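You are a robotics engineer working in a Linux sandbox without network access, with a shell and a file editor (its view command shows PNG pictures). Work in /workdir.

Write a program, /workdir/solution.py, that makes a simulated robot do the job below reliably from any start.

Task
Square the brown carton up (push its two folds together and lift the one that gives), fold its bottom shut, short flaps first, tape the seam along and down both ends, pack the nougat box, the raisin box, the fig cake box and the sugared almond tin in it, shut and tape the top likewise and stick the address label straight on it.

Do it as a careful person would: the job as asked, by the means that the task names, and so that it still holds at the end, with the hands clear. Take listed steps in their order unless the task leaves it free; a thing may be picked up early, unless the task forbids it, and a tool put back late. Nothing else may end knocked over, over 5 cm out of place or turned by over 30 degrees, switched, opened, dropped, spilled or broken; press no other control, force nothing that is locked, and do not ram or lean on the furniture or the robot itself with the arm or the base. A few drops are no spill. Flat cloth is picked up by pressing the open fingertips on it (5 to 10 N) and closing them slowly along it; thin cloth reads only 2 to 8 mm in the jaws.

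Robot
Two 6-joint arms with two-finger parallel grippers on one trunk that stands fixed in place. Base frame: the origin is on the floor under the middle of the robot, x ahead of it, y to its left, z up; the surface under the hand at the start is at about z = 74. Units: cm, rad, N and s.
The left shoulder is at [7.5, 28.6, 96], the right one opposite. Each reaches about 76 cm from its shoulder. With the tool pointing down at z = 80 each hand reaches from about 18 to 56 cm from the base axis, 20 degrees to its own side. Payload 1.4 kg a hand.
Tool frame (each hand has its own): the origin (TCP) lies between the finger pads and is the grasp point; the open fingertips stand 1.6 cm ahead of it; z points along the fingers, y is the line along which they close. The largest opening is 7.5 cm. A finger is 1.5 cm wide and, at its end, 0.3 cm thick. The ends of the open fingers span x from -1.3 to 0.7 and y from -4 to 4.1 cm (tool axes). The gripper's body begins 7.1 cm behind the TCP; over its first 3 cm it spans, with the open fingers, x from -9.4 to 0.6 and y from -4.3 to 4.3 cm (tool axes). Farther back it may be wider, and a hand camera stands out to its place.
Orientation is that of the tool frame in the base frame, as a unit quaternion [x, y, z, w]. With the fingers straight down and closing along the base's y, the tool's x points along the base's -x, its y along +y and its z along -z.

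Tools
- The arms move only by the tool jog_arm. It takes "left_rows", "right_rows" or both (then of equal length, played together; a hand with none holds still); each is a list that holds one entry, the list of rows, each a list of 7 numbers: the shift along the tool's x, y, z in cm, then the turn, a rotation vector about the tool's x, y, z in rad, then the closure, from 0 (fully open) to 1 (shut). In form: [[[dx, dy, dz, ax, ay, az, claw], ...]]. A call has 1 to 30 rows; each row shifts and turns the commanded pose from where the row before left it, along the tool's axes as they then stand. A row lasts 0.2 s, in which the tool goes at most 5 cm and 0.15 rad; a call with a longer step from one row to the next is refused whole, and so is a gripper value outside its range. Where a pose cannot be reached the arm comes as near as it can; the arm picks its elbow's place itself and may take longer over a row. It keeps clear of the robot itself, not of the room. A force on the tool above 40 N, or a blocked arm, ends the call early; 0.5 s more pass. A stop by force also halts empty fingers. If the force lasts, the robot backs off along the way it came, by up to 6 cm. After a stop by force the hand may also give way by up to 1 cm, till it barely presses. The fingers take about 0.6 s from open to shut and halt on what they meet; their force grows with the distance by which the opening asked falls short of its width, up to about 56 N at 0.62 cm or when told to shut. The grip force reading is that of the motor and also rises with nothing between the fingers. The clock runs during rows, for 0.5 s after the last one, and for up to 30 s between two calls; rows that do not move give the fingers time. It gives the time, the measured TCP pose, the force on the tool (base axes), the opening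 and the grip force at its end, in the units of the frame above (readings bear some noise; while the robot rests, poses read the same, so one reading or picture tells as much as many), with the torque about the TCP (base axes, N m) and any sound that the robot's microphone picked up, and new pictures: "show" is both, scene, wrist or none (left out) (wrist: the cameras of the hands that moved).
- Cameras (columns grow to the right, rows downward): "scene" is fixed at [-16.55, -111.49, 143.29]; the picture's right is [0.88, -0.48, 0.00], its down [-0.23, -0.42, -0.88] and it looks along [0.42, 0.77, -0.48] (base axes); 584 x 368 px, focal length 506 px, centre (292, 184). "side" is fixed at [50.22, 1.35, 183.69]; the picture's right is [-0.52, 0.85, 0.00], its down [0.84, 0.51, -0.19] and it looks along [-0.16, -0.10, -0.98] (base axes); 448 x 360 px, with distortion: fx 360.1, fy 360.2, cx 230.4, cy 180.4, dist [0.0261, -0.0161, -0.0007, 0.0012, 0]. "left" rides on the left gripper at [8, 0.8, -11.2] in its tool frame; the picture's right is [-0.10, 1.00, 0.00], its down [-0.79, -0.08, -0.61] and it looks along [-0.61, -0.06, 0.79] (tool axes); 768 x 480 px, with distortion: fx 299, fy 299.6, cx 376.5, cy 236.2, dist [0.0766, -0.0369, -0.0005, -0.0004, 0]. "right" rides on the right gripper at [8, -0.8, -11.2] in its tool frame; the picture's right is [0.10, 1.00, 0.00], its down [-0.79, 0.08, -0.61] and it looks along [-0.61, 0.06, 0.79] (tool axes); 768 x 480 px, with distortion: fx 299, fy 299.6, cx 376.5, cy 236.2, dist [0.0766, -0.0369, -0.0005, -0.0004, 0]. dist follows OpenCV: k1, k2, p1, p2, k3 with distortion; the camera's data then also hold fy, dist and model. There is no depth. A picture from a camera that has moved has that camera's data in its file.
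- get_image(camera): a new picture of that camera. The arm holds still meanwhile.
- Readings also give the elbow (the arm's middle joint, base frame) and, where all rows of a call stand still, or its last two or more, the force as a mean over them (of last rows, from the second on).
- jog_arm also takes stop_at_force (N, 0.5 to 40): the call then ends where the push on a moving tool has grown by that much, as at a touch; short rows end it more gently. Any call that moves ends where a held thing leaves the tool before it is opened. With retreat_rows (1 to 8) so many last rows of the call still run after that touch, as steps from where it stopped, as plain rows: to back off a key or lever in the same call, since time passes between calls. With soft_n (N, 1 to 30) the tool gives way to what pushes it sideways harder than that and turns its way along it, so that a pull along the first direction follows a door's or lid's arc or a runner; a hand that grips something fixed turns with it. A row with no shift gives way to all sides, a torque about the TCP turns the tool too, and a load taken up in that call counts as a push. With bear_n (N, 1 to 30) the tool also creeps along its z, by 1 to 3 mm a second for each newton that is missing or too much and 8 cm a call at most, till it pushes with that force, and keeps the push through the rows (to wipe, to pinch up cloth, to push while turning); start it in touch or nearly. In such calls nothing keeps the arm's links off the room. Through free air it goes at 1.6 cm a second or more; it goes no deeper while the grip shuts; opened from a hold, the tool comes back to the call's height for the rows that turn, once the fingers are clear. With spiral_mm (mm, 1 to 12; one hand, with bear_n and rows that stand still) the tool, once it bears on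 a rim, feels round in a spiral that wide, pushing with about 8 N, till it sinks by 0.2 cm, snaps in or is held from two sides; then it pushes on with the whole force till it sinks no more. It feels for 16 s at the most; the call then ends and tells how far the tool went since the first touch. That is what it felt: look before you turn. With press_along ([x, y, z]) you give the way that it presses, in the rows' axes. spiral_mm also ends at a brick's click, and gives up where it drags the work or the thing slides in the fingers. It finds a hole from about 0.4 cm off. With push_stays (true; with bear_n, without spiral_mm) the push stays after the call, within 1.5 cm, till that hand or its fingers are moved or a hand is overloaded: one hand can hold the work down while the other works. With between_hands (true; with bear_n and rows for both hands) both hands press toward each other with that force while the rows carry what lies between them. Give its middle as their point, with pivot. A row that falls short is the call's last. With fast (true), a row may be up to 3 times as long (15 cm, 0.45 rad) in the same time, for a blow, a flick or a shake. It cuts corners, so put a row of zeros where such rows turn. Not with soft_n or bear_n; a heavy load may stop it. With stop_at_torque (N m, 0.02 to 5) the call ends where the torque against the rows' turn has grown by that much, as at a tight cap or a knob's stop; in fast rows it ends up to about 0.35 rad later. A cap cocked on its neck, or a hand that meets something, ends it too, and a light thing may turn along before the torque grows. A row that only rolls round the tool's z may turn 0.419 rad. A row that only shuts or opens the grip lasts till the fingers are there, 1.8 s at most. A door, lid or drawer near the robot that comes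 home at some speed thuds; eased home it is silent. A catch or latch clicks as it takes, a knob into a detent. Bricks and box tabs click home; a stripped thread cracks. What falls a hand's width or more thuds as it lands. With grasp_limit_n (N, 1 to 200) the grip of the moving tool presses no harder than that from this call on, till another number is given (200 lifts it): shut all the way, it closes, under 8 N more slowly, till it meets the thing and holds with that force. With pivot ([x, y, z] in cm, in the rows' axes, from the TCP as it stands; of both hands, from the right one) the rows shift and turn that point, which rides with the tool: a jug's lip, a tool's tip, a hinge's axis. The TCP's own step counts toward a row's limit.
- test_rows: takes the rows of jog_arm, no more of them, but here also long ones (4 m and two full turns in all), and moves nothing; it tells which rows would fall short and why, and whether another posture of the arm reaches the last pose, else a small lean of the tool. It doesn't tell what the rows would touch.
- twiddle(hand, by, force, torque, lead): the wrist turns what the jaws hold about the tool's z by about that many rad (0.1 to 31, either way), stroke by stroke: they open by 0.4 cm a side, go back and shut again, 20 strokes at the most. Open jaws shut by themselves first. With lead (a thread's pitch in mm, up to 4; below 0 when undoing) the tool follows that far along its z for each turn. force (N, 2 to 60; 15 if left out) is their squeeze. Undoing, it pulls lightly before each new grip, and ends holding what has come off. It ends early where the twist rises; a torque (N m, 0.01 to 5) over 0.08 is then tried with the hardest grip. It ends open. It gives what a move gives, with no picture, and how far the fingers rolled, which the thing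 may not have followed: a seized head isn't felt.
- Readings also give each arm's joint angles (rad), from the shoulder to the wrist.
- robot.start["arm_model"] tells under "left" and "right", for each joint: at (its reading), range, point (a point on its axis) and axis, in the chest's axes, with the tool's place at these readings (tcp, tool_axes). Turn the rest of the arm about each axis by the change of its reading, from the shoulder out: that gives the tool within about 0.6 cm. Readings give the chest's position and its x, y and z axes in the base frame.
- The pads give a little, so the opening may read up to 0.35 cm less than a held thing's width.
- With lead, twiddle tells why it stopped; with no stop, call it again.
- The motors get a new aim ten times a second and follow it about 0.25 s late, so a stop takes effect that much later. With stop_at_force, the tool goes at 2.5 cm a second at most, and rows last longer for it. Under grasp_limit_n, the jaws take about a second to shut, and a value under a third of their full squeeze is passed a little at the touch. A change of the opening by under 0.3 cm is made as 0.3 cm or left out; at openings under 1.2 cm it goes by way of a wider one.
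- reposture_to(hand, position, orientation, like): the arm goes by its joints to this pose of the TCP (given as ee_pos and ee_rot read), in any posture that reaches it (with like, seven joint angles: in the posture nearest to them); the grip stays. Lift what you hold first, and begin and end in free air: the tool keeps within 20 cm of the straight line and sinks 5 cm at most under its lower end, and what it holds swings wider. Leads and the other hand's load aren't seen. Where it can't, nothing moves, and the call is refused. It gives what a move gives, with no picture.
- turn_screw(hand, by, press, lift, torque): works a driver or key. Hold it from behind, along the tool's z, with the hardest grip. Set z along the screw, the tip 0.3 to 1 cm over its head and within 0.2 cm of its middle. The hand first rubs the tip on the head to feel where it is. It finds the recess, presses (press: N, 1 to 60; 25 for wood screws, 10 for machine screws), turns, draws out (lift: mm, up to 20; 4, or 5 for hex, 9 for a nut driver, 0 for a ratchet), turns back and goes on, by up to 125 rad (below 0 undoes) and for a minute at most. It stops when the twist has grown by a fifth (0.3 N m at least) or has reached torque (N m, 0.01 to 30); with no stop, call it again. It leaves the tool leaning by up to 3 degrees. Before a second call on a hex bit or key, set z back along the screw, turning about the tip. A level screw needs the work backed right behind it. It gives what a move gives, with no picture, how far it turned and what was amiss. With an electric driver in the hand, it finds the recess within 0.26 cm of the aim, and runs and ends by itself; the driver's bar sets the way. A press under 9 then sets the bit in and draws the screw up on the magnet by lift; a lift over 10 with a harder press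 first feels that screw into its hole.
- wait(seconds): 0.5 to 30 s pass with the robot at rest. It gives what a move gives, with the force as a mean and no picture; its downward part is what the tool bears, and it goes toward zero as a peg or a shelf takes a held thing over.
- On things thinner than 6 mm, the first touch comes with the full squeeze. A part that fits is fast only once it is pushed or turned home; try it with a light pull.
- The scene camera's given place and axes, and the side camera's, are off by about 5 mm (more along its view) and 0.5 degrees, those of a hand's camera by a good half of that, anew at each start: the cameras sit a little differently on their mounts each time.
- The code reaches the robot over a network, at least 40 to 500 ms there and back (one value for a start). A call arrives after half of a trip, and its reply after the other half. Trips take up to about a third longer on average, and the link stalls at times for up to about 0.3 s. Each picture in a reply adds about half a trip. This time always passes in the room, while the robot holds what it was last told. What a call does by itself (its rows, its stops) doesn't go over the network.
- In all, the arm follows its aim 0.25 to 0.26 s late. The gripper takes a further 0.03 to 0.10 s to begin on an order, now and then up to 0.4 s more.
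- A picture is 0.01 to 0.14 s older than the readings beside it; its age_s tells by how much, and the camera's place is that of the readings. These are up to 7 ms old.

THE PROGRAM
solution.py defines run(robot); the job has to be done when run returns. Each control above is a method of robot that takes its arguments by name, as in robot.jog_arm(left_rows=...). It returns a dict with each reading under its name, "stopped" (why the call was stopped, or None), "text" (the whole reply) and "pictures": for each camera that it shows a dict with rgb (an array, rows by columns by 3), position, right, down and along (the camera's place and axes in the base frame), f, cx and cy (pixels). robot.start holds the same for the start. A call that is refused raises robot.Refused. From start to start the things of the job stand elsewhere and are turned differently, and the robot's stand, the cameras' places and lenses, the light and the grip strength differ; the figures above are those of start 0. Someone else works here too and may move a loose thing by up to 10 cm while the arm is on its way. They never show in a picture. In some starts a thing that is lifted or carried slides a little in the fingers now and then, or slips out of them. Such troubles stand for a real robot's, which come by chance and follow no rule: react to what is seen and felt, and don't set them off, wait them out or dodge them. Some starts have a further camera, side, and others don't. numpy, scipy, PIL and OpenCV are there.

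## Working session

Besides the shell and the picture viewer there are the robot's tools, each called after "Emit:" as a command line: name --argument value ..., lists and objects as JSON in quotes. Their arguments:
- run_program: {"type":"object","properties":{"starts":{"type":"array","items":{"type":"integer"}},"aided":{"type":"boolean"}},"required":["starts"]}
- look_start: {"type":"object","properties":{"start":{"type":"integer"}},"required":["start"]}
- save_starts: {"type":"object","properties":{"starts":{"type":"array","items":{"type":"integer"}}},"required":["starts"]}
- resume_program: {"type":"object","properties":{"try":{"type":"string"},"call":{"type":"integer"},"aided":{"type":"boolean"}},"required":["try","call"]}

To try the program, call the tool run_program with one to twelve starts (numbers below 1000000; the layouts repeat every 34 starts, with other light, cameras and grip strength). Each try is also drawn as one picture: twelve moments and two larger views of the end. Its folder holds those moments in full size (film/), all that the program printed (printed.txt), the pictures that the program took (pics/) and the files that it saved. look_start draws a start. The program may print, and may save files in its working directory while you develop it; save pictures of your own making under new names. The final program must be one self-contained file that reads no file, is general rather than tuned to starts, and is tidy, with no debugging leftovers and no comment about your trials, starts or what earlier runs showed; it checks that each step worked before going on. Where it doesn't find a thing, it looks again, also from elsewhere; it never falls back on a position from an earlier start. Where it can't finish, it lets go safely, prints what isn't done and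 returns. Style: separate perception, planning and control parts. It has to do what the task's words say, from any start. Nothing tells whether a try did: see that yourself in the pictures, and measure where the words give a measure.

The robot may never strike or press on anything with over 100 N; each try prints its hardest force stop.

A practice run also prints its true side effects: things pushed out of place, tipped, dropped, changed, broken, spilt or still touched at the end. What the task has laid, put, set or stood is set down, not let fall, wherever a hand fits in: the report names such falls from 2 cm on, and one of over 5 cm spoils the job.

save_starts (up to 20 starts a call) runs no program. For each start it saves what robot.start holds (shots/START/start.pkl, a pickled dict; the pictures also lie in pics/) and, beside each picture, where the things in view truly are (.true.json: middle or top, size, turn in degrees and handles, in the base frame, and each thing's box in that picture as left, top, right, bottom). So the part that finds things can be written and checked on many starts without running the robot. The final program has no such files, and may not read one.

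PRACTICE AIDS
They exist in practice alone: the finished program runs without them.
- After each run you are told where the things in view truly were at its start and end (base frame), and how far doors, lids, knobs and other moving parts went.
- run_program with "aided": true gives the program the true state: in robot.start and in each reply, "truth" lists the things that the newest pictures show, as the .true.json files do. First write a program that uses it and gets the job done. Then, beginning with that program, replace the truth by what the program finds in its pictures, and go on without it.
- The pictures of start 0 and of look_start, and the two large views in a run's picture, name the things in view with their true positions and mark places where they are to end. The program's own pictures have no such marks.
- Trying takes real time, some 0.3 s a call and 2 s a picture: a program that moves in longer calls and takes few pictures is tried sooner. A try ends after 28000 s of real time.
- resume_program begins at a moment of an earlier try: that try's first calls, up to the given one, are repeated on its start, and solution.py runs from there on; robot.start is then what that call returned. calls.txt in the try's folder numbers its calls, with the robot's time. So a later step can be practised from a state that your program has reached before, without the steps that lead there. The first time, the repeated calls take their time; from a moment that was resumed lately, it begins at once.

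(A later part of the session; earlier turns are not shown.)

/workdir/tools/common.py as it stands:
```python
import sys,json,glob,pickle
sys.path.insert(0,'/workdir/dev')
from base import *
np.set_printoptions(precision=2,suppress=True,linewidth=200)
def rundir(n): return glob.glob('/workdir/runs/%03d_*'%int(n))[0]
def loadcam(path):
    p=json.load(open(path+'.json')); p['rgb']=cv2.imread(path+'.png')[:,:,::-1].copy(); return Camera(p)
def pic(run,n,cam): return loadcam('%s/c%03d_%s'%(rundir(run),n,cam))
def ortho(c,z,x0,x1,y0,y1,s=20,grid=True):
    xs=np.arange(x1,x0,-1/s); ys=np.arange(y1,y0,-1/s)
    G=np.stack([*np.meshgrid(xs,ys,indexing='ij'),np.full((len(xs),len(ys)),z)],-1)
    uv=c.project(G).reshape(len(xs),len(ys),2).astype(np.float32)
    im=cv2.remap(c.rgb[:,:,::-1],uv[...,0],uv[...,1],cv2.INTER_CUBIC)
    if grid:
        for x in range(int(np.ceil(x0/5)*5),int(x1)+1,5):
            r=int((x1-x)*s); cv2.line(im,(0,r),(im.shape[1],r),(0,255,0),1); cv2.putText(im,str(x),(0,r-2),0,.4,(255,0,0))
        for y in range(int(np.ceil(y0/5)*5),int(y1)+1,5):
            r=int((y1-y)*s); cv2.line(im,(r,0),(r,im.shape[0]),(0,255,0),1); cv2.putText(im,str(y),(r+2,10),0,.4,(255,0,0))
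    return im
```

```bash
cd /workdir; cat dev/base.py dev/plan.py dev/rig.py
```

```text
import math
import re

import cv2
import numpy as np
from scipy import ndimage, optimize
from scipy.spatial.transform import Rotation

X, Y, Z = np.eye(3)
TABLE = 74.0
HANDS = ('left', 'right')


def vec(*a):
    return np.array(a, float)


def unit(v):
    v = np.asarray(v, float)
    return v / np.linalg.norm(v)


def rot(axis, degrees):
    return Rotation.from_rotvec(unit(axis) * math.radians(degrees)).as_matrix()


def rotvec(R):
    return Rotation.from_matrix(R).as_rotvec()


def from_rotvec(v):
    return Rotation.from_rotvec(v).as_matrix()


def wrap(degrees, period=360.0):
    return (degrees + period / 2) % period - period / 2


def heading(v):
    return math.degrees(math.atan2(v[1], v[0]))


def aim(z, x_hint):
    """Orientation with the given z axis and its x axis as near to the hint as can be."""
    z = unit(z)
    x = unit(np.asarray(x_hint, float) - z * (np.asarray(x_hint, float) @ z))
    return np.column_stack([x, np.cross(z, x), z])


def down(yaw=0.0, tilt=0.0, lean=0.0):
    """Tool facing yaw with the fingers down, then swung forward by tilt and to its left by lean."""
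    return rot(Z, yaw) @ rot(Y, -tilt) @ rot(X, lean) @ np.diag([-1.0, 1.0, -1.0])


class Pose:
    """A rigid transform."""

    def __init__(self, p=(0, 0, 0), R=None):
        self.p = np.array(p, float)
        self.R = np.eye(3) if R is None else np.array(R, float)

    def __matmul__(self, other):
        if isinstance(other, Pose):
            return Pose(self.R @ other.p + self.p, self.R @ other.R)
        return np.asarray(other, float) @ self.R.T + self.p

    def inv(self):
        return Pose(-self.R.T @ self.p, self.R.T)

    def shifted(self, d):
        return Pose(self.p + d, self.R)

    def ahead(self, distance):
        return self.shifted(self.R[:, 2] * distance)

    def turned(self, axis, degrees, about=None):
        about = self.p if about is None else np.asarray(about, float)
        R = rot(axis, degrees)
        return Pose(R @ (self.p - about) + about, R @ self.R)

    def toward(self, other, t):
        return Pose(self.p + (other.p - self.p) * t, self.R @ from_rotvec(rotvec(self.R.T @ other.R) * t))

    def gap(self, other):
        """Distance (cm) and angle (rad) to another pose."""
        return np.linalg.norm(other.p - self.p), np.linalg.norm(rotvec(self.R.T @ other.R))


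class Camera:
    """A picture with the pinhole model and pose of the camera that took it."""

    def __init__(self, picture):
        self.rgb = picture.get('rgb')
        u, _, vt = np.linalg.svd(np.column_stack([picture['right'], picture['down'], picture['along']]))
        self.pose = Pose(picture['position'], u @ vt)
        self.f = vec(picture['f'], picture.get('fy', picture['f']))
        self.c = vec(picture['cx'], picture['cy'])
        self.dist = np.array(picture.get('dist', np.zeros(5)), float)

    def rays(self, uv):
        K = np.array([[self.f[0], 0, self.c[0]], [0, self.f[1], self.c[1]], [0, 0, 1]])
        n = cv2.undistortPoints(np.array(uv, float).reshape(-1, 1, 2), K, self.dist).reshape(-1, 2)
        return np.c_[n, np.ones(len(n))] @ self.pose.R.T

    def on_level(self, uv, z):
        r = self.rays(uv)
        return self.pose.p + r * ((z - self.pose.p[2]) / r[:, 2])[:, None]

    def project(self, points, pose=None):
        """Pixels of the points; those behind the camera or far off its axis get -1000."""
        pose = pose or self.pose
        c = (np.asarray(points, float).reshape(-1, 3) - pose.p) @ pose.R
        n = c[:, :2] / np.maximum(c[:, 2:], 1e-6)
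        r2 = (n ** 2).sum(1)
        bad = (c[:, 2] < 1.0) | (r2 > 2.4)
        r2[bad], n[bad] = 0, 0
        k1, k2, p1, p2, k3 = self.dist
        x, y = n.T
        gain = 1 + r2 * (k1 + r2 * (k2 + r2 * k3))
        uv = np.c_[x * gain + 2 * p1 * x * y + p2 * (r2 + 2 * x * x),
                   y * gain + p1 * (r2 + 2 * y * y) + 2 * p2 * x * y] * self.f + self.c
        uv[bad] = -1000
        return uv


# ---- arm kinematics
ARM_BASE = {'left': vec(6, 30, 96), 'right': vec(6, -30, 96)}
UPPER_ARM, FOREARM, FOREARM_BEND = 26.4, math.hypot(24.5, 6.0), math.atan2(6.0, 24.5)
JOINT_LOW = vec(-2.58, -1.53, 0.04, -1.53, -1.53, -2.05)
JOINT_HIGH = vec(2.58, 2.05, 3.05, 1.53, 1.53, 2.05)
TOOL_DOWN = np.diag([-1.0, 1.0, -1.0])


def solve_arm(hand, pose):
    """Joint angles (yaw, three pitches, side swing, roll), their least margin to a limit, and the joints' places."""
    base = ARM_BASE[hand]
    wrist = pose @ vec(-4.4, 0, -16.63)
    yaw = math.atan2(wrist[1] - base[1], wrist[0] - base[0])
    c, s = math.cos(yaw), math.sin(yaw)
    M = np.array([[c, s, 0], [-s, c, 0], [0, 0, 1]]) @ pose.R @ TOOL_DOWN
    pitch, swing, roll = math.atan2(M[0, 2], M[2, 2]), -math.asin(np.clip(M[1, 2], -1, 1)), math.atan2(M[1, 0], M[1, 1])
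    out = vec(c, s, 0)
    shoulder = base + 2 * out
    joint4 = wrist + 7.4 * (out * math.sin(pitch) + Z * math.cos(pitch))
    r, h = (joint4 - shoulder) @ out, joint4[2] - shoulder[2]
    span = math.hypot(r, h)
    cos_bend = (span ** 2 - UPPER_ARM ** 2 - FOREARM ** 2) / (2 * UPPER_ARM * FOREARM)
    bend = math.acos(np.clip(cos_bend, -1, 1))
    lean = math.atan2(r, h) - math.atan2(FOREARM * math.sin(bend), UPPER_ARM + FOREARM * math.cos(bend))
    elbow_angle = bend + FOREARM_BEND
    q = vec(yaw, lean, elbow_angle, (pitch - lean - elbow_angle + 2 * math.pi) % (2 * math.pi) - math.pi, swing, roll)
    margin = min((q - JOINT_LOW).min(), (JOINT_HIGH - q).min(), (UPPER_ARM + FOREARM - 0.3 - span) / 10)
    elbow = shoulder + UPPER_ARM * (out * math.sin(lean) + Z * math.cos(lean))
    return q, margin, np.array([shoulder, elbow, joint4, wrist])


def joint_axes(hand, q):
    """Axes of the six joints, a point on each, and the tool's pose."""
    R = rot(Z, math.degrees(q[0]))
    side, out = R[:, 1], R[:, 0]
    shoulder = ARM_BASE[hand] + 2 * out
    elbow = shoulder + UPPER_ARM * (out * math.sin(q[1]) + Z * math.cos(q[1]))
    a = q[1] + q[2] - FOREARM_BEND
    joint4 = elbow + FOREARM * (out * math.sin(a) + Z * math.cos(a))
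    R = R @ from_rotvec(Y * (q[1] + q[2] + q[3] - math.pi))
    wrist, swing_axis = joint4 - 7.4 * R[:, 2], R[:, 0]
    R = R @ from_rotvec(X * q[4]) @ from_rotvec(Z * q[5])
    tool = Pose(wrist, R @ TOOL_DOWN) @ Pose((4.4, 0, 16.63))
    return (np.array([Z, side, side, side, swing_axis, R[:, 2]]),
            np.array([ARM_BASE[hand], shoulder, elbow, joint4, wrist, wrist]), tool)


def arm_spheres(hand, pose):
    """Centres and radii of spheres that cover the arm from its elbow on."""
    shoulder, elbow, joint4, wrist = solve_arm(hand, pose)[2]
    motor = np.cross(unit(wrist - joint4), unit(np.cross(Z, wrist - shoulder)))
    centres = [*(pose @ np.array([[-0.4, 0, -1], [-3.6, 0, -5.6], [-3.5, 0, -10.5]])), wrist, wrist + 4.8 * motor, joint4,
               0.7 * joint4 + 0.3 * elbow, 0.35 * joint4 + 0.65 * elbow]
    return np.array(centres), vec(1.0, 2.6, 4.6, 4.7, 4.7, 6.0, 3.5, 3.7)


def arms_apart(left, right):
    """The room (cm) between the two arms."""
    (a, r), (b, _) = arm_spheres('left', left), arm_spheres('right', right)
    return (np.linalg.norm(a[:, None] - b, axis=-1) - r[:, None] - r).min()


JOINT_STIFFNESS = vec(80, 80, 80, 10, 10, 10) * 100
TIP = vec(-0.25, 0, 1.6)


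def tip_at(point, R):
    """The pose that has the fingertips at the point."""
    return Pose(np.asarray(point, float) - R @ TIP, R)


class Push:
    """A pose at which the tool is to exert a force (base axes) at a point of its own (tool axes)."""

    def __init__(self, pose, force=(0, 0, 0), point=TIP):
        self.pose, self.force, self.point = pose, np.array(force, float), np.array(point, float)

    def torques(self, hand):
        """The joint torques, lessened where the command would lie so far off that the arm counts as blocked."""
        axes, origins, _ = joint_axes(hand, solve_arm(hand, self.pose)[0])
        levers = np.cross(axes, self.pose @ self.point - origins)
        torques = levers @ self.force
        return torques * min(1.0, 9.8 / max(np.linalg.norm(torques / JOINT_STIFFNESS @ levers), 1e-6))


# ---- room to move
def turns(axis, angles):
    """Rotation matrices about a base axis (0, 1 or 2) for many angles."""
    i, j = (axis + 1) % 3, (axis + 2) % 3
    R = np.zeros((len(angles), 3, 3))
    R[:, axis, axis], R[:, i, i], R[:, j, j] = 1, np.cos(angles), np.cos(angles)
    R[:, j, i], R[:, i, j] = np.sin(angles), -np.sin(angles)
    return R


def hand_balls(gap):
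    """Balls (x, y, z, radius, in tool axes) that cover the gripper and its camera."""
    finger = [(-0.25, 0.15, 1.1, 0.6), (-0.4, 0.3, -0.3, 0.9), (-2, 0.3, -0.6, 0.7), (-0.6, 0.6, -2.6, 1.1), (-3.6, 0.6, -2.6, 1.0),
              (-0.7, 1.0, -5.2, 1.3), (-3.5, 1.0, -5.2, 1.3), (-6, 0.9, -4.7, 1.2), (-8.4, 1.0, -6, 1.2)]
    body = [(x, y, -8.3, 1.7) for x in (-0.9, -4.4, -7.9) for y in (-2.9, 0, 2.9)]
    rest = [(-4.4, 0, -12, 3.1), (0.5, 0, -12.3, 1.2), (4.2, 0, -12.3, 1.2), (8.4, 0, -12, 2.1)]
    return np.array([(x, side * (y + gap / 2), z, r) for x, y, z, r in finger for side in (1, -1)] + body + rest, float)


def arm_balls(hand, q, own):
    """Centres (n, m, 3) and radii (m) of balls that cover the arm and what rides on its tool, for n postures."""
    q = np.atleast_2d(q)
    R = turns(2, q[:, 0])
    out = R[:, :, 0]
    way = lambda a: out * np.sin(a)[:, None] + Z * np.cos(a)[:, None]
    shoulder = ARM_BASE[hand] + 2 * out
    elbow = shoulder + UPPER_ARM * way(q[:, 1])
    joint4 = elbow + FOREARM * way(q[:, 1] + q[:, 2] - FOREARM_BEND)
    R = R @ turns(1, q[:, 1:4].sum(1) - math.pi)
    wrist = joint4 - 7.4 * R[:, :, 2]
    links = [wrist, wrist + 5.6 * R[:, :, 0], joint4, 0.7 * joint4 + 0.3 * elbow, 0.4 * joint4 + 0.6 * elbow, elbow]
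    R = R @ turns(0, q[:, 4]) @ turns(2, q[:, 5]) @ TOOL_DOWN
    tool = wrist[:, None] + (own[:, :3] + vec(4.4, 0, 16.63)) @ R.transpose(0, 2, 1)
    return np.concatenate([tool, np.stack(links, 1)], 1), np.r_[own[:, 3], 4.2, 4.2, 5.2, 3.6, 3.8, 5.0]


class Block:
    """A box in the room."""

    def __init__(self, pose, size):
        self.pose, self.half = pose, np.array(size, float) / 2

    def distance(self, points):
        d = abs((points - self.pose.p) @ self.pose.R) - self.half
        return np.linalg.norm(np.maximum(d, 0), axis=-1) + np.minimum(d.max(-1), 0)


TRUNK = Block(Pose((-3, 0, 60)), (36, 82, 54))


class Space:
    """The room that one arm has among the blocks and beside the other arm."""

    def __init__(self, hand, own, blocks, other=None):
        self.hand, self.own, self.blocks, self.other = hand, own, list(blocks), other

    def room(self, q):
        """The least distance to anything, for each posture."""
        c, r = arm_balls(self.hand, q, self.own)
        d = np.minimum(c[..., 2] - TABLE, TRUNK.distance(c) - 2.5)
        d[:, :-4] = np.minimum(d[:, :-4], np.linalg.norm(c[:, :-4] - ARM_BASE[self.hand], axis=-1) - 8)
        for block in self.blocks:
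            d = np.minimum(d, block.distance(c))
        if self.other is not None:
            centres, radii = self.other
            d = np.minimum(d, (np.linalg.norm(c[:, :, None] - centres, axis=-1) - radii).min(-1) - 2.0)
        return (d - r).min(1)

    def route(self, start, goal, spare=2.0):
        """Postures from start to goal that keep the spare room, or as much as the two ends have; None if there are none."""
        ends = np.array([start, goal])
        slack = np.minimum(self.room(ends) - 0.3, spare)
        weight = vec(40, 40, 30, 22, 18, 12)
        length = lambda a, b: np.linalg.norm((a - b) * weight, axis=-1)

        def advance(a, b):
            """The farthest posture on the line from a to b that can be reached freely."""
            q = np.linspace(a, b, int(length(a, b) / 1.2) + 2)
            need = np.minimum(spare, (slack + 0.1 * length(q[:, None], ends)).min(1))
            hit = np.flatnonzero(self.room(q) < need)
            return q[max(hit[0] - 2, 0)] if len(hit) else b

        free = lambda a, b: advance(a, b) is b
        if free(start, goal):
            return [start, goal]
        random = np.random.default_rng(1)
        trees = [[(start, None)], [(goal, None)]]
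        nearest = lambda tree, q: tree[int(np.argmin(length(np.array([node[0] for node in tree]), q)))]
        for i in range(1200):
            a, b = trees if i % 2 else trees[::-1]
            q = a[random.integers(len(a))][0] + random.normal(size=6) / weight * random.choice([2, 5, 12])
            q = np.clip(q, JOINT_LOW + vec(1, 1, 5, 1, 1, 1) * 0.1, JOINT_HIGH - 0.1)
            near = nearest(a, q)
            q = advance(near[0], q)
            if length(q, near[0]) < 1:
                continue
            a.append((q, near))
            near = nearest(b, q)
            met = advance(near[0], q)
            if met is q:
                path = self.to_root(a[-1])[::-1] + self.to_root(near)
                return self.shorten(path if i % 2 else path[::-1], free, random)
            if length(met, near[0]) > 2:
                b.append((met, near))
        return None

    @staticmethod
    def to_root(node):
        return [node[0]] + (Space.to_root(node[1]) if node[1] else [])

    @staticmethod
    def shorten(path, free, random):
        for _ in range(60):
            i, j = np.sort(random.uniform(0, len(path) - 1, 2))
            a, b = (path[int(t)] + (path[int(t) + 1] - path[int(t)]) * (t % 1) for t in (i, j))
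            if int(j) > int(i) and free(a, b):
                path = path[:int(i) + 1] + [a, b] + path[int(j) + 1:]
        return path


def rows_along(hand, path, speed):
    """Tool poses, a row apart, along a path of postures; slower at its ends."""
    q = np.concatenate([np.linspace(a, b, 24, endpoint=False) for a, b in zip(path, path[1:])] + [path[-1:]])
    poses = [joint_axes(hand, v)[2] for v in q]
    gaps = np.array([a.gap(b) for a, b in zip(poses, poses[1:])])
    cost = np.r_[0, np.cumsum(np.max([gaps[:, 0] * 5 / speed, gaps[:, 1] / 0.135, abs(np.diff(q, axis=0)).max(1) / 0.16], 0) + 1e-9)]
    n = math.ceil(cost[-1]) + 1
    steps = np.r_[0.5, np.ones(max(n - 2, 0)), 0.5]
    at = np.cumsum(steps) / steps.sum() * cost[-1]
    return [joint_axes(hand, vec(*(np.interp(t, cost, q[:, k]) for k in range(6))))[2] for t in at]


class Arm:
    """One arm's wanted state, and the command that brings its soft, rubbing joints there."""

    def __init__(self, hand, pose, claw):
        self.hand, self.claw = hand, claw
        self.goal = self.cmd = self.at = pose
        self.torque, self.drift, self.trim = np.zeros(6), np.zeros(6), np.zeros(3)

    def plan(self, states):
        """Adds to each (pose, torque, claw) the command and the way in which each joint last moved."""
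        last, drift, out = solve_arm(self.hand, self.goal)[0], self.drift, []
        place, trim = self.goal.p, self.trim
        for pose, torque, claw in states:
            q = solve_arm(self.hand, pose)[0]
            drift, last = np.clip(drift + (q - last) / 0.004, -1, 1), q
            reach = np.linalg.norm((pose.p - ARM_BASE[self.hand])[:2])
            friction = vec(0.004, 0.006 + 0.0002 * reach, 0.009, 0.007, 0.008, 0.006)
            offset = friction * drift + torque / JOINT_STIFFNESS
            place, trim = pose.p, trim * math.exp(-np.linalg.norm(pose.p - place) / 15)
            command = joint_axes(self.hand, q + offset)[2] @ joint_axes(self.hand, q)[2].inv() @ pose
            out.append((pose, torque, claw, command.shifted(trim), drift, trim))
        return out

    def forget(self):
        """The robot has set its command to where the tool is."""
        self.goal = self.cmd = self.at
        self.torque, self.drift, self.trim = np.zeros(6), np.zeros(6), np.zeros(3)


class Rig:
    """Both arms and the cameras: turns waypoints into rows and keeps the newest readings."""

    def __init__(self, robot):
        self.robot = robot
        self.cameras, self.arms, self.short = {}, {}, []
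        self.take(robot.start)
        self.arms = {h: Arm(h, self.at[h], float(np.clip(1 - self.gap[h] / 7.5, 0, 1))) for h in HANDS}

    def take(self, reply):
        self.reply = reply
        if 'left_ee_pos' in reply:
            self.at = {h: Pose(reply[h + '_ee_pos'], Rotation.from_quat(reply[h + '_ee_rot']).as_matrix()) for h in HANDS}
            self.force = {h: np.array(reply[h + '_contact_force'], float) for h in HANDS}
            self.gap = {h: reply[h + '_finger_gap'] for h in HANDS}
            for h, arm in self.arms.items():
                arm.at = self.at[h]
        for name, picture in (reply.get('pictures') or {}).items():
            self.cameras[name] = Camera(picture)
        return reply

    def call(self, name, **args):
        return self.take(getattr(self.robot, name)(**args))

    def look(self, name):
        self.call('get_image', camera=name)
        return self.cameras[name]

    def goal(self, hand):
        return self.arms[hand].goal

    def move(self, left=None, right=None, speed=12.0, spin=0.5, show='none', rest=0, **options):
        """Follow waypoints (a Pose or Push, a claw value, or a pair of both); True if the whole way was gone."""
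        ways = {h: w if isinstance(w, list) else [w] for h, w in zip(HANDS, (left, right)) if w is not None}
        track = {h: [(self.arms[h].goal, self.arms[h].torque, self.arms[h].claw)] for h in ways}
        for i in range(max(len(w) for w in ways.values())):
            ends, n = {}, 1
            for h, way in ways.items():
                first = pose, torque, claw = track[h][-1]
                for part in (way[i] if isinstance(way[i], tuple) else (way[i],)) if i < len(way) else ():
                    if isinstance(part, (Pose, Push)):
                        pose, torque = (part, np.zeros(6)) if isinstance(part, Pose) else (part.pose, part.torques(h))
                    else:
                        claw = float(part)
                distance, angle = first[0].gap(pose)
                strain = abs((torque - first[1]) / JOINT_STIFFNESS).max()
                n = max(n, *(math.ceil(v - 1e-6) for v in (5 * distance / speed, 5 * angle / spin, strain / 0.02)))
                ends[h] = first, (pose, torque, claw)
            for h, (a, b) in ends.items():
                track[h] += [(a[0].toward(b[0], k / n), a[1] + (b[1] - a[1]) * k / n, b[2]) for k in range(1, n + 1)]
        plans = {h: self.arms[h].plan(t[1:] + t[-1:] * rest) for h, t in track.items()}
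        self.split_long_rows(plans)
        count = len(next(iter(plans.values())))
        size = math.ceil(count / math.ceil(count / 30))
        return all(self.play({h: p[i:i + size] for h, p in plans.items()}, show if i + size >= count else 'none', options)
                   for i in range(0, count, size))

    def split_long_rows(self, plans):
        i = 0
        while i < len(next(iter(plans.values()))):
            before = {h: p[i - 1][3] if i else self.arms[h].cmd for h, p in plans.items()}
            if any(d > 4.9 or a > 0.148 for d, a in (before[h].gap(p[i][3]) for h, p in plans.items())):
                for h, p in plans.items():
                    p.insert(i, (*p[i][:3], before[h].toward(p[i][3], 0.5), *p[i][4:]))
            else:
                i += 1

    def play(self, plans, show, options):
        rows = {}
        for h, plan in plans.items():
            commands = [self.arms[h].cmd] + [s[3] for s in plan]
            steps = [a.inv() @ b for a, b in zip(commands, commands[1:])]
            rows[h + '_rows'] = [[[*map(float, d.p), *map(float, rotvec(d.R)), s[2]] for d, s in zip(steps, plan)]]
        reply = self.call('jog_arm', show=show, **rows, **options)
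        stopped = reply['stopped'] or ''
        self.short = [h for h in plans if h + ' hand out of reach' in reply['text']]
        for h, plan in plans.items():
            arm = self.arms[h]
            arm.goal, arm.torque, arm.claw, arm.cmd, arm.drift, arm.trim = plan[-1]
            if stopped or h in self.short:
                arm.forget()
        return not stopped and not self.short

    def error(self, hand):
        """How far the fingertips are from where they should be."""
        return self.goal(hand) @ TIP - self.at[hand] @ TIP

    def settle(self, *hands, show='none', within=0.15, tries=2):
        """In free air: trim the commands till the tools stand at their goals."""
        for _ in range(tries):
            off = [h for h in hands if np.linalg.norm(self.error(h)) > within]
            if not off:
                break
            for h in off:
                self.arms[h].trim = self.arms[h].trim + self.error(h)
            self.move(show=show, rest=1, **{h: () for h in off})

    def feel(self, hand, way, reach, step=0.4, lag=0.6, force=5.0):
        """Creep along a straight line till something holds the tool back; gives the pose on that line, or None."""
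        way, start, before = unit(way), self.goal(hand), self.force[hand]
        for i in range(1, math.ceil(reach / step) + 1):
            error = self.error(hand)
            if error @ way < 0.6 * lag:
                self.arms[hand].trim = self.arms[hand].trim + 0.7 * (error - way * (error @ way))
            went = self.move(**{hand: start.shifted(way * step * i)}, speed=2.5, rest=1)
            behind = self.error(hand) @ way
            if not went:
                return None if self.short else self.at[hand]
            if behind > lag or (before - self.force[hand]) @ way > force:
                return self.goal(hand).shifted(-way * behind)
        return None

    def skim(self, hand, way, reach, hover=0.3, step=0.3):
        """Touch the table, then creep along just over it till an edge holds the fingertips back; gives that pose or None."""
        arm, way = self.arms[hand], unit(way)
        self.settle(hand)
        idle = self.force[hand]
        floor = self.feel(hand, -Z, 2.5, step=0.25, force=3.5)
        if floor is None:
            return None
        start, gone = floor.shifted(Z * hover), 0.0
        self.move(**{hand: [start.shifted(Z * 0.8), start.shifted(Z * 0.15)]}, speed=4, rest=1)
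        for _ in range(math.ceil(reach / step) + 6):
            load, error = self.force[hand] - idle, start.shifted(way * gone) @ TIP - self.at[hand] @ TIP
            if load[2] > 4 and error[2] > 0.12:
                arm.trim = arm.trim + Z * 0.3
            elif gone > 0.5 and (error @ way > 0.7 or -load @ way > 3.5):
                return start.shifted(way * (gone - error @ way))
            else:
                arm.trim = arm.trim + Z * 0.7 * (error[2] if gone else error[2] + 0.1)
                gone += step
            if gone > reach or not self.move(**{hand: start.shifted(way * gone)}, speed=2.5, rest=1):
                break
        return None
```

```bash
cd /workdir; cat dev/debug.py dev/steps.py dev/exp.py
```

```text
import json, pickle, time, base64, zlib
np.set_printoptions(precision=2, suppress=True, linewidth=200)
LOG = []
TRUTH = {}
_take = Rig.take
_call = Rig.call
CALLS = [0]; STRICT = [True]
def _dtake(self, reply):
    for t in reply.get('truth') or []:
        TRUTH[t['name'].replace('brown carton ', '').replace('brown carton', 'front wall')] = dict(t, t=reply.get('time'), call=CALLS[0])
    return _take(self, reply)
def _dcall(self, name, **args):
    CALLS[0] += 1
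    r = _call(self, name, **args)
    LOG.append(dict({k: v for k, v in r.items() if k != 'pictures'}, call=CALLS[0], name=name, args=args, cams={c: {k: v for k, v in p.items() if k != 'rgb'} for c, p in (r.get('pictures') or {}).items()}))
    for k, v in r.items():
        if 'out of reach' in k: print('!! #%d' % CALLS[0], k[:5], str(v)[:110])
    if r.get('stopped'): print('!! #%d' % CALLS[0], r['stopped'][:130])
    bad = [float(m) for m in re.findall(r'short by ([\d.]+) cm', r.get('text', ''))]
    if STRICT[0] and name == 'jog_arm' and (r.get('stopped') or bad):
        STRICT[0] = False; _dcall(self, 'get_image', camera='scene'); kn(self, 'abort'); raise SystemExit
    for c, p in (r.get('pictures') or {}).items():
        cv2.imwrite('c%03d_%s.png' % (CALLS[0], c), p['rgb'][:, :, ::-1])
        json.dump({k: np.asarray(v).tolist() for k, v in p.items() if k != 'rgb'}, open('c%03d_%s.json' % (CALLS[0], c), 'w'))
    return r
Rig.take = _dtake
Rig.call = _dcall
def ang(n):
    t = TRUTH.get(n)
    return '  ? ' if t is None else ('%4.0f' % t['now'] + ('' if t['call'] == CALLS[0] else '~'))
def note(rig, s='', hands=HANDS):
    f = TRUTH.get('front wall', {}) if TRUTH.get('front wall', {}).get('call') == CALLS[0] else {}
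    hs = ' '.join('%s%s e%s F%s' % (h[0], rig.at[h].p.round(1), (rig.at[h].p - rig.goal(h).p).round(1), rig.force[h].round(0)) for h in hands)
    print('#%d %s W%s B%s T%s %s | %s %s' % (CALLS[0], s, ang('left wall'), ''.join(ang(a + ' bottom flap') for a in ('left', 'right', 'front', 'back')),
        ''.join(ang(a + ' top flap') for a in ('left', 'right', 'front', 'back')), ('C%s y%s t%s' % (f.get('centre'), f.get('yaw'), f.get('tilt')) if f else 'L%s' % TRUTH.get('left wall', {}).get('centre')), hs, ''))
def dump():
    pickle.dump(LOG, open('log.pkl', 'wb'))
STATES = {}
def _flat(v):
    if isinstance(v, Pose): return ('POSE', v.p, v.R)
    if isinstance(v, dict): return {k: _flat(x) for k, x in v.items()}
    if isinstance(v, list): return [_flat(x) for x in v]
    return v
def _unflat(v):
    if isinstance(v, tuple) and len(v) == 3 and isinstance(v[0], str) and v[0] == 'POSE': return Pose(v[1], v[2])
    if isinstance(v, dict): return {k: _unflat(x) for k, x in v.items()}
    if isinstance(v, list): return [_unflat(x) for x in v]
    return v
def mark(rig, name, **extra):
    STATES[name] = dict(call=CALLS[0], arms={h: _flat(vars(rig.arms[h])) for h in HANDS}, truth=dict(TRUTH), **_flat(extra))
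    pickle.dump(STATES, open('states.pkl', 'wb'))
    print('== mark', name, 'call', CALLS[0])
def restore(rig):
    if not RESUME: return None
    s = pickle.loads(zlib.decompress(base64.b64decode(RESUME)))
    s = _unflat(s)
    for h in HANDS: vars(rig.arms[h]).update(s['arms'][h])
    CALLS[0] = s['call']
    for k, v in s['truth'].items(): TRUTH.setdefault(k, v)
    return s
def run(robot):
    rig = Rig(robot)
    try:
        experiment(rig, restore(rig))
    except SystemExit:
        pass
    except Exception:
        import traceback; traceback.print_exc()
    dump()
def at_point(point, R, own):
    return Pose(np.asarray(point, float) - R @ own, R)
def cs(a): return math.cos(math.radians(a)), math.sin(math.radians(a))
def grip(gam, u=-19.5, flip=0):
    z = vec(math.sin(math.radians(gam)), 0, -math.cos(math.radians(gam)))
    return Pose((u, 4.4, -0.6), aim(z, vec(1, 0, 1) * (1 if flip else -1)))
def gun(p, psi, phi):
    s = vec(*cs(psi), 0); c, sn = cs(phi); u = -s * sn - Z * c; w = np.cross(Z, s)
    return Pose(p, np.column_stack([u, np.cross(w, u), w]))
def eye_pose(eye, target, off=12, hint=None):
    """tool pose with the camera at eye and the target `off` degrees from tool z"""
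    d = unit(np.asarray(target, float) - eye)
    R = aim(d, -Z if hint is None else hint) @ rot(Y, off)
    return Pose(np.asarray(eye, float) - R @ vec(8, 0, -11.2), R)
def true_parts(fresh=True):
    T = {k: v for k, v in TRUTH.items() if not fresh or v['call'] == CALLS[0]}
    th = next((T[k]['now'] for k in ('left wall', 'right wall') if k in T), TRUTH['left wall']['now'])
    d = vec(-cs(th)[0], cs(th)[1], 0); n = vec(cs(th)[1], cs(th)[0], 0)
    mid = {'front': (vec(0, -7.5, 0), -Y), 'back': (vec(0, -7.5, 0) + 15 * d, Y), 'left': (vec(11, -7.5, 0) + 7.5 * d, n), 'right': (vec(-11, -7.5, 0) + 7.5 * d, -n)}
    a, b = [], []
    for w, (c, out) in mid.items():
        if w + ' wall' in T: a.append(c); b.append(T[w + ' wall']['centre'])
        for end, sg in (('bottom', -1), ('top', 1)):
            t = T.get('%s %s flap' % (w, end))
            if t:
                co, si = cs(t['now'])
                a.append(c + Z * sg * ((4.8 if w in ('front', 'back') else 4.4) + 3.75 * co) - out * 3.75 * si); b.append(t['centre'])
    return np.array(a), np.array(b, float), th
def true_carton():
    """Frame K of the front wall and the wall angle."""
    a, b, th = true_parts()
    if len(a) < 4: a, b, th = true_parts(False)
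    R = Rotation.align_vectors(b - b.mean(0), a - a.mean(0))[0].as_matrix()
    return Pose(b.mean(0) - R @ a.mean(0), R), th
def true_flat():
    """Frame F (on the table under fold B, at the bottom hinge)."""
    K, th = true_carton()
    p = K @ vec(-11, -7.5, -4.8)
    return Pose((p[0], p[1], TABLE), rot(Z, heading(K.R[:, 2])))
def kn(rig, s='', hands=HANDS):
    K, th = true_carton()
    hs = ' '.join('%s%s e%s F%s' % (h[0], rig.at[h].p.round(1), (rig.at[h].p - rig.goal(h).p).round(1), rig.force[h].round(0)) for h in hands)
    c = K @ vec(-7.5 * cs(th)[0], -7.5 + 7.5 * cs(th)[1], 0)
    print(re.sub(r'(?<=\d)\.(?=[ \]])', '', re.sub(r'\[ +', '[', re.sub(' +', ' ', '#%d %s W%.0f B%s T%s c%s x%s z%s | %s' % (CALLS[0], s, th, ''.join(' ' + ang(a + ' bottom flap') for a in ('left', 'right', 'front', 'back')),
        ''.join(' ' + ang(a + ' top flap') for a in ('left', 'right', 'front', 'back')), c.round(1), K.R[:, 0].round(2), K.R[:, 2].round(2), hs)))))
DRY = False
def skim(rig, h, poses, own, want):
    for P in poses:
        rig.move(**{h: P}, speed=2.5, rest=1)
        rig.arms[h].trim = rig.arms[h].trim + 0.8 * Z * (want - (rig.at[h] @ own)[2])
def true_box():
    K, th = true_carton()
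    return Pose(K @ vec(-7.5 * cs(th)[0], -7.5 + 7.5 * cs(th)[1], 0), K.R @ rot(Z, (90 - th) / 2))
def stand(x, y, near=0):
    if DRY: return Pose((x, y, TABLE), rot(Z, near))
    B = true_box()
    return Pose((B.p[0], B.p[1], TABLE), rot(Z, near + wrap(heading(B.R[:, 0]) - near, 180)))
PARK = {'left': Pose((30, 22, 104), down(-15, 15)), 'right': Pose((30, -34, 104), down(10, 15))}
def margin(hand, poses):
    return min(solve_arm(hand, getattr(p, 'pose', p))[1] for p in poses)
def best(hand, options, make, enough=0.25):
    return max(options, key=lambda o: min(margin(hand, make(o)), enough))
def tumble(rig, B, corners, up, target, force=4.0, gap=7.5, lean=0, guard=False):
    """B: box frame; corners: hull in the box frame; up: how far over the middle the hands hold."""
    n = B.R[:, 1] * np.sign(B.R[1, 1])
    H = Pose(B.p + Z * up, rot(Z, heading(n) - 90))
    pts = H.inv() @ (B @ corners)
    depth = lambda a: -(pts @ rot(Y, a).T)[:, 2].min()
    def right(H, out, tilt):
        return H @ tip_at(-Y * (7.8 + out), rot(Y, -tilt) @ rot(X, 52) @ down(0))
    tilt = best('right', (10, 20, 30, 40, 50), lambda t: [right(H, 0, t), right(H.shifted(Z * 8), 5, t)])
    def hands(H, a, out=0, f=0, lean=0):
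        d = rot(Y, 25 + a) @ X
        L = H @ tip_at(Y * (7.7 + out), rot(X, lean) @ aim(-Y * cs(36)[0] + d * cs(36)[1], d))
        return dict(left=Push(L, -H.R[:, 1] * f), right=Push(right(H, out, tilt), H.R[:, 1] * f))
    H0 = H.shifted(-H.R[:, 1] * (H.p[2] - TABLE) * math.tan(math.radians(lean)))
    if guard:
        rig.move(left=(hands(H0, 0, 1.2, 0, lean)['left'], 1 - gap / 7.5), speed=6); kn(rig, 'guard', ['left'])
        P = rig.goal('right')
        rig.move(right=P.shifted(Z * 0.8), speed=3, rest=2); kn(rig, 'unpin', [])
        rig.move(right=P.turned(H.R[:, 1], 14, P @ TIP).shifted(H.R @ vec(-5, -1, 2.5)), speed=8); kn(rig, 'out', [])
        hull = Block(Pose(B.p, H.R) @ Pose((0, -3.5, 0)), (24.6, 22, 22.4))
        travel(rig, 'right', hands(H0, 0, 7.5)['right'].pose, [hull, GUN_BLOCK]); kn(rig, 'round', [])
    else:
        hull = Block(B, np.ptp(corners, axis=0))
        travel(rig, 'left', hands(H, 0, 4)['left'].pose, [hull], 1 - gap / 7.5)
        travel(rig, 'right', hands(H, 0, 4)['right'].pose, [hull, GUN_BLOCK], 1)
    rig.move(**hands(H0, 0, 2, 0, lean), rest=1, speed=8)
    rig.settle(*HANDS)
    rig.move(**hands(H0, 0, 0, 0, lean), speed=4)
    rig.move(**hands(H0, 0, 0, force, lean), speed=3, rest=1, show='scene'); kn(rig, 'held')
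    if lean:
        rig.move(**hands(H, 0, 0, force), speed=4, rest=1); kn(rig, 'upright')
    E = Pose((target[0], target[1], H.p[2]), rot(Z, target[2]))
    for angles in ((0, 15, 30, 45), (60, 75, 90)):
        way = []
        for a in angles:
            P = H.toward(E, min(1, a / 60)); P.p[2] = TABLE + depth(a) + 2.5
            way.append(hands(P, a, 0, force))
        rig.move(left=[w['left'] for w in way], right=[w['right'] for w in way], speed=8, rest=1, show='scene'); kn(rig, 'turn')
    P.p[2] = TABLE + depth(90) - 0.3
    rig.move(**hands(P, 90, 0, force), speed=3, rest=1); kn(rig, 'down')
    rig.move(**hands(P, 90, 0.5, 0), speed=3)
    way = [hands(P, 90, 5), hands(P.shifted(Z * 12), 90, 7)]
    rig.move(left=[w['left'] for w in way], right=[w['right'] for w in way], show='scene'); kn(rig, 'free', [])
def swivel(rig, S, half, top, target, flap=0):
    """Pinch the near flap and turn the carton clockwise. S: stand frame with x away from the robot."""
    G = Pose((-half, 0, top - 7.5), rot(Y, -flap)) @ Pose((0, 0, 6.0), down(90, 30))
    P = S @ G
    travel(rig, 'right', P.ahead(-6).shifted(Z * 1), [tube(S, top)], 0.3)
    rig.move(right=P, rest=1); rig.settle('right')
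    rig.move(right=1, rest=5); kn(rig, 'pinch %.2f' % rig.gap['right'], ['right'])
    E = Pose((target[0], target[1], TABLE), rot(Z, target[2]))
    rig.move(right=[S.toward(E, t).shifted(Z * 0.7) @ G for t in np.linspace(0, 1, 7)] + [E @ G], speed=8, rest=1); rig.settle('right'); kn(rig, 'yawed', ['right'])
    rig.move(right=0.3, rest=3)
    rig.move(right=(E @ G).ahead(-7).shifted(Z * 2), show='scene'); kn(rig, 'free', [])
def fold(rig, S, half, hinge, moment, angles, r=5.5):
    """Fold the left and the right flap of the stand frame S (y across their hinges) at once."""
    def hands(a, f=0, out=0, up=0):
        c, sn = cs(a); d = {}
        for h, sg in (('left', 1), ('right', -1)):
            own = vec(-1 + 1.5 * np.clip((a - 30) / 30, 0, 1), 0, 1.6)
            p = vec(1.0, sg * (half + out - r * sn + 0.2 * c), hinge + up + r * c + 0.2 * sn)
            d[h] = Push(S @ at_point(p, rot(Y, -12) @ down(-90 * sg, 45), own), S.R @ vec(0, -sg * c, -sn) * f, own)
        return d
    hull = Block(S.shifted(Z * (hinge + 7.9) / 2), (38 - 2 * half, 2 * half + 3, hinge + 7.9))
    for h in ('right', 'left'):
        travel(rig, h, hands(0, 0, 4.5)[h].pose, [hull, GUN_BLOCK], 1)
    rig.settle(*HANDS)
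    rig.move(**hands(0), speed=4)
    for a in angles:
        rig.move(**hands(a, moment / r * min(1, a / 25)), speed=5, rest=1, show='scene' if a in (60, angles[-1]) else 'none'); kn(rig, 'fold%d' % a)
    mark(rig, 'folded%d' % half)
    way = [hands(75), hands(45, 0, 0, 2), hands(0, 0, 4, 2)]
    rig.move(left=[w['left'] for w in way], right=[w['right'] for w in way], speed=8, show='scene'); kn(rig, 'free', [])
OPEN_HULL = np.array([[x, y, z] for x in (-11.2, 11.2) for y in (-7.5, 7.5) for z in (-12.3, 12.3)])
SIZES = {'nougat box': (13, 5.2, 2.4), 'raisin box': (8.5, 5, 3.6), 'fig cake box': (8, 5, 3), 'sugared almond tin': (5.2, 5.2, 5.8)}
def true_blocks():
    b = [Block(Pose(TRUTH[n]['centre'], rot(Z, TRUTH[n]['yaw'])), s) for n, s in SIZES.items() if n in TRUTH]
    b.append(Block(Pose((57.8, 23, 77.7)), (17, 12, 7.6)))
    b.append(Block(Pose((84, -15, 90)), (24, 60, 34)))
    return b
GUN_BLOCK = Block(Pose((46.1, -43.6, 76.9), rot(Z, 10)), (30, 13, 5.8))
def travel(rig, hand, goal, blocks, claw=None, load=np.zeros((0, 4)), speed=20, spare=2.0):
    other = HANDS[hand == 'left']
    c, r = arm_balls(other, solve_arm(other, rig.at[other])[0], hand_balls(rig.gap[other]))
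    gap = max(rig.gap[hand], 0 if claw is None else 7.5 * (1 - claw))
    space = Space(hand, np.r_[hand_balls(gap), load], list(blocks) + true_blocks(), (c[0], r))
    q, m, _ = solve_arm(hand, getattr(goal, 'pose', goal))
    ends = space.room(np.array([solve_arm(hand, rig.goal(hand))[0], q]))
    path = m > 0 and (space.route(solve_arm(hand, rig.goal(hand))[0], q, spare) or space.route(solve_arm(hand, rig.goal(hand))[0], q, spare / 2))
    if m < 0.08 or ends[1] < 0.5 or not path: print('travel', hand, 'margin %.2f' % m, q, 'room', ends)
    if not path:
        print('no route'); pickle.dump((hand, space.own, [(b.pose.p, b.pose.R, b.half) for b in space.blocks], space.other, solve_arm(hand, rig.goal(hand))[0], q), open('noroute.pkl', 'wb')); raise SystemExit
    rows = rows_along(hand, path, speed)
    if isinstance(goal, Push): rows = [Push(p, goal.force, goal.point) for p in rows]
    return rig.move(**{hand: [p if claw is None else (p, claw) for p in rows]}, speed=25, spin=0.73, rest=1)
def tube(S, height=24.6):
    return Block(S.shifted(Z * height / 2), (24, 19, height))
def square(rig):
    F = true_flat()
    RR = lambda t: rot(Y, -t) @ down(-90)
    own = vec(-0.25, 0.3, 1.6)
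    T = lambda x, z, t=32, y=-4.8: F @ at_point((x, y, z), RR(t), own)
    pressing = lambda t: tip_at(F @ vec(7, -2.5, 1.0), rot(Z, -52) @ rot(Y, -t) @ down(35))
    press = pressing(best('left', (25, 30, 35, 40, 45, 50), lambda t: [pressing(t), pressing(t).shifted(Z * 4)], 0.12))
    flat = Block(F @ Pose((4.8, 3.5, 0.6)), (24.6, 37, 1.2))
    travel(rig, 'right', T(-9, 2.2), [flat, GUN_BLOCK], 1)
    travel(rig, 'left', press.shifted(Z * 2), [flat], 1)
    rig.move(left=press, speed=2.5, rest=1)
    rig.move(left=Push(press, (-2, 0, -16)), right=T(-8.8, 1.6), rest=1); kn(rig, 'press')
    P = rig.skim('right', F.R[:, 0], 3.5); kn(rig, 'edge', ['right'])
    x0, _, z = F.inv() @ (P @ own); print(x0, z)
    def P(a, t, fa, fn, r=7.4):
        c, sn = cs(a)
        return Push(T(x0 + 7.5 - r * c, z + r * sn + 0.4 * (1 - c), t), F.R @ (vec(sn, 0, c) * fn + vec(c, 0, -sn) * fa), own)
    rig.move(right=P(0, 32, 5, 0), speed=2.5, rest=1)
    rig.move(right=[P(*w) for w in [(15, 38, 5, 4, 7.4), (30, 42, 4, 6, 7.3)]], speed=4, rest=1); kn(rig, 'lift', ['right'])
    rig.move(right=[P(*w) for w in [(50, 42, 3, 6.5, 7.2), (70, 42, 1, 6.5, 7)]], speed=4, rest=1); kn(rig, 'lift', ['right'])
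    assert DRY or TRUTH['back bottom flap']['now'] < -45
    F = true_flat()
    pin = T(-4.3, 0.4, 42)
    rig.move(right=[P(45, 42, 0, 0, 7), T(-4.7, 2.2, 42), pin.shifted(Z * 0.8)], speed=6, rest=1)
    rig.move(right=pin, speed=2.5)
    rig.move(right=Push(pin, (0, 0, -16)), left=press.shifted(Z * 0.5), rest=1); kn(rig, 'pin', ['right'])
    F = true_flat()
    g = 3.5
    own = vec(-0.25, g / 2, 1.6)
    U = lambda y, z, lean=32, yaw=0: F @ at_point((1.5, y, z), rot(Z, yaw) @ rot(X, -lean) @ down(0, 8), own)
    rig.move(left=[press.shifted(Z * 4), (U(23.8, 4), 1 - g / 7.5), U(23.8, 1.3)], rest=1)
    P = rig.skim('left', -F.R[:, 1], 4.5); kn(rig, 'fold', ['left'])
    _, y0, z = F.inv() @ (P @ own); print(y0, z)
    def Q(a, lean, fa, fn, dr=0, yaw=0):
        c, sn = cs(a); r = 22.2 + dr
        return Push(U(y0 - 22.2 + r * c, z + r * sn, lean, yaw), F.R @ (vec(0, -sn, c) * fn - vec(0, c, sn) * fa), own)
    rig.move(left=Q(0, 32, 3, 0), speed=2.5, rest=1)
    rig.move(left=[Q(*w) for w in [(5, 42, 3, 1, 0, 0), (12, 58, 3, 1.5, -.3, 5), (22, 66, 2, 2, -1, 15), (40, 66, 1, 1, -1.5, 20), (60, 64, 0, 1, -2, 25), (80, 62, 0, 1, -2.3, 25), (96, 62, 0, 1, -2.5, 25), (116, 66, 0, 2, -2.5, 25)]], speed=7, rest=2); kn(rig, 'open', ['left'])
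    rig.move(left=[Q(108, 78, 0, 0, -3, 25), Q(103, 82, 0, 0, -7, 25)], speed=5, rest=1); kn(rig, 'ease', [])
    assert DRY or TRUTH['left wall']['now'] > 80
def experiment(rig, s):
    stage = s['stage'] if s else 0
    if stage < 1:
        square(rig); mark(rig, 'square', stage=1)
    if stage < 2:
        B = true_flat() @ Pose((4.8, -7.5, 11.2), np.column_stack([Z, -Y, X]))
        tumble(rig, B, OPEN_HULL, 1.5, (43, -12, 0), lean=6, guard=True); mark(rig, 'up', stage=2)
    if stage < 3:
        travel(rig, 'left', PARK['left'], [tube(stand(43, -12))])
        swivel(rig, stand(43, -12), 11, 24.2, (42, -12, -90)); mark(rig, 'yawed', stage=3)
    if stage < 4:
        fold(rig, stand(42, -12, 90) @ Pose(R=rot(Z, -90)), 11, 16.7, 30, (20, 40, 60, 90, 120)); mark(rig, 'shorts', stage=4)
```

View /workdir/start0/pics/000_scene.png

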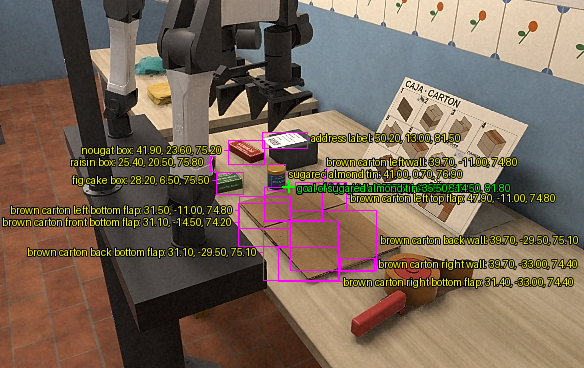

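```bash
cd /workdir; cat tools/mk.py tools/dry.py tools/lg.py tools/v.py; cat runs/038_start8/printed.txt | tail -30
```

```text
#!/usr/bin/env python3
# mk.py exp.py [run mark] -> solution.py
import sys,pickle,base64,zlib,glob
src=''.join(open(f).read() for f in ['dev/base.py','dev/plan.py','dev/rig.py','dev/debug.py','dev/steps.py'])
res=''
if len(sys.argv)>2:
    d=glob.glob('runs/%03d_*'%int(sys.argv[2]))[0]
    s=pickle.load(open(d+'/states.pkl','rb'))[sys.argv[3]]
    res=base64.b64encode(zlib.compress(pickle.dumps(s))).decode(); print('resume',d,s['call'])
open('solution.py','w').write(src+'\nRESUME = %r\n'%res+open(sys.argv[1]).read())
#!/usr/bin/env python3
# dry.py [start]: kinematic dry run of solution.py (no contact); observe() returns the expected pose
import sys,pickle,os,json,glob
start=int(sys.argv[1]) if len(sys.argv)>1 else 8
src=open('/workdir/solution.py').read(); os.makedirs('/tmp/dry',exist_ok=True); os.chdir('/tmp/dry')
g={'DRY':True}; exec(compile(src,'solution.py','exec'),g); g['DRY']=True
np=g['np']; Rig=g['Rig']; HANDS=g['HANDS']
class R: pass
r=R(); r.start=pickle.load(open(f'/workdir/shots/{start}/start.pkl','rb'))
r.start['truth']=[t for f in glob.glob(f'/workdir/shots/{start}/pics/*.true.json') for t in (lambda j:j if isinstance(j,list) else j['things'])(json.load(open(f)))]
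T=[0.0]
def where():
    f=sys._getframe(2); o=[]
    while f and len(o)<2:
        if f.f_code.co_name not in('move','<genexpr>','settle','travel','play'): o.append('%s:%d'%(f.f_code.co_name,f.f_lineno))
        f=f.f_back
    return ' '.join(o)
def play(self,plans,show,options):
    g['CALLS'][0]+=1; n=len(next(iter(plans.values()))); T[0]+=.2*n+.8
    for h,p in plans.items():
        ms=[g['solve_arm'](h,s[3])[:2] for s in p]; q,m=min(ms,key=lambda a:a[1])
        tr=min((g['TRUNK'].distance(c)-rr).min() for c,rr in (g['arm_balls'](h,a[0],np.array([[-4.4,0,-10,7.]])) for a in ms))
        if m<0.06 or tr<0: print('DRY #%d'%g['CALLS'][0],where(),h,'margin %.2f'%m,q,'trunk %.1f'%tr)
    ap=min(g['arms_apart'](*[plans[h][i][3] if h in plans else self.arms[h].cmd for h in HANDS]) for i in range(n))
    if ap<2.5: print('DRY #%d'%g['CALLS'][0],where(),'apart %.1f'%ap)
    for h,p in plans.items():
        a=self.arms[h]; a.goal,a.torque,a.claw,a.cmd,a.drift,a.trim=p[-1]; a.at=self.at[h]=a.goal; self.gap[h]=7.5*(1-a.claw)
    return True
Rig.play=play
Rig.feel=lambda self,hand,way,reach,**k: (self.move(**{hand:self.goal(hand).shifted(g['unit'](way)*reach/2)}),self.goal(hand))[1]
Rig.skim=Rig.feel
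Rig.look=lambda self,n: None
g['kn']=g['note']=lambda *a,**k: None
_restore=g['restore']
def restore(rig):
    s=_restore(rig)
    for h in HANDS: rig.at[h]=rig.arms[h].goal; rig.gap[h]=7.5*(1-rig.arms[h].claw)
    return s
g['restore']=restore
g['run'](r); print('dry time %.0f s, calls %d'%(T[0],g['CALLS'][0]))
import sys; sys.path.insert(0,'/workdir/tools')
from common import *
L=pickle.load(open(rundir(sys.argv[1])+'/log.pkl','rb')); a,b=map(int,sys.argv[2].split('-'))
for r in L:
    if a<=r['call']<=b and 'left_ee_pos' in r:
        o=[]
        for h in HANDS:
            if h[0] in sys.argv[3]:
                P=Pose(r[h+'_ee_pos'],Rotation.from_quat(r[h+'_ee_rot']).as_matrix())
                o.append('tip%s F%s T%s'%((P@TIP).round(2),np.round(r[h+'_contact_force']),np.round(r[h+'_torque'],1))+(' q%s'%np.round(r[h+'_joint angles'],2) if 'q' in sys.argv[3] else ''))
        print(r['call'],*o)
#!/usr/bin/env python3
# v.py run cols scale spec...   spec: 12s (scene) 12l 12r 12d (side), optional :x0,y0,x1,y1 ; 'S','D','L','R' = all of that camera; fN = film frame
import sys,glob,os,subprocess
d=glob.glob('/workdir/runs/%03d_*'%int(sys.argv[1]))[0]
N={'s':'scene','l':'left','r':'right','d':'side'}; fs=[]
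for a in sys.argv[4:]:
    a,_,c=a.partition(':'); c=':'+c if c else ''
    if a in 'SDLR': fs+=[f+c for f in sorted(glob.glob(d+'/c*_%s.png'%N[a.lower()]))]
    elif a[0]=='f': fs+=[f+c for f in sorted(glob.glob(d+'/film/%s*.png'%('%02d'%int(a[1:]) if a[1:] else '')))]
    else: fs.append(d+'/c%03d_%s.png'%(int(a[:-1]),N[a[-1]])+c)
if os.path.exists('/workdir/view/a.png'): os.remove('/workdir/view/a.png')
subprocess.run(['python3','/workdir/tools/mont.py','/workdir/view/a.png',sys.argv[2],sys.argv[3]]+fs)
travel right margin 0.07 [ 0.36  0.13  2.98 -0.5  -0.19 -1.88] room [11.17 -0.2 ]
travel left margin 0.18 [-0.82  1.21  0.82  0.51 -0.05  0.54] room [14.12  0.32]
#4 press W2 B 0~ 0 -0 0 T 0 ? 0 0 c[44.8 -12.1 74.8] x[0 1 0.03] z[1 -0 0.01] | l[45.9 -17.5 77.3] e[-0.2 -0.2 1.1] F[1 1 14] r[29.5 -20.3 76.6] e[-0.5 -0.2 -0.2] F[-1 1 1]
#20 edge W2 B 0~ 0 -0 0 T 0 ? -0 0 c[44.8 -12.1 74.8] x[0 1 0.03] z[1 -0 0.01] | r[31.5 -20.1 76.3] e[-0.8 -0.1 -0.1] F[-0 0 -2]
-7.294774222899477 1.25201076800019
#22 lift W2 B 0~ 0 -0 -19 T -3 ? 4 -3 c[45.1 -12.4 75 ] x[-0.05 1 -0 ] z[1 0.05 -0.06] | r[32.7 -20.8 80.3] e[0.3 -0.8 0.4] F[-6 -1 -6]
#23 lift W2 B 0~ 0 -0 -51 T -1 ? 1 -1 c[46 -12.3 74.8] x[-0.08 1 -0 ] z[1 0.08 -0.01] | r[36.2 -20.9 83 ] e[-0.2 -0.9 -0.1] F[-8 -2 -1]
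#26 pin W2 B 0~ -0 -0 -31 T -1 ? 1 -1 c[46.1 -12.3 74.8] x[-0.09 1 0.03] z[1 0.09 0.01] | r[35.6 -20.9 76 ] e[-0.6 0.2 0.6] F[-12 -4 27]
#46 fold W2 B 0 -0 -0 -31 T -1 ? 1 -1~ c[46.1 -12.3 74.7] x[-0.09 1 0.04] z[1 0.09 -0 ] | l[41.2 3.9 76.8] e[0.4 0.5 -0.1] F[-2 4 2]
20.720947128231426 0.6171156097210968
!! #49 stopped in row 4 (left hand): the held thing left the tool; the commanded pose is now the measured one
#50 abort W59 B 0 -0 -0 -24 T -1 ? 1 -1~ c[47.3 -22 84.6] x[-0.03 0.46 0.89] z[1 0.07 -0 ] | l[42.4 -10.3 96.3] e[0.9 -4.1 2.6] F[0 1 -1] r[37.2 -20.5 77.6] e[1 0.6 2.2] F[0 -1 1]
```

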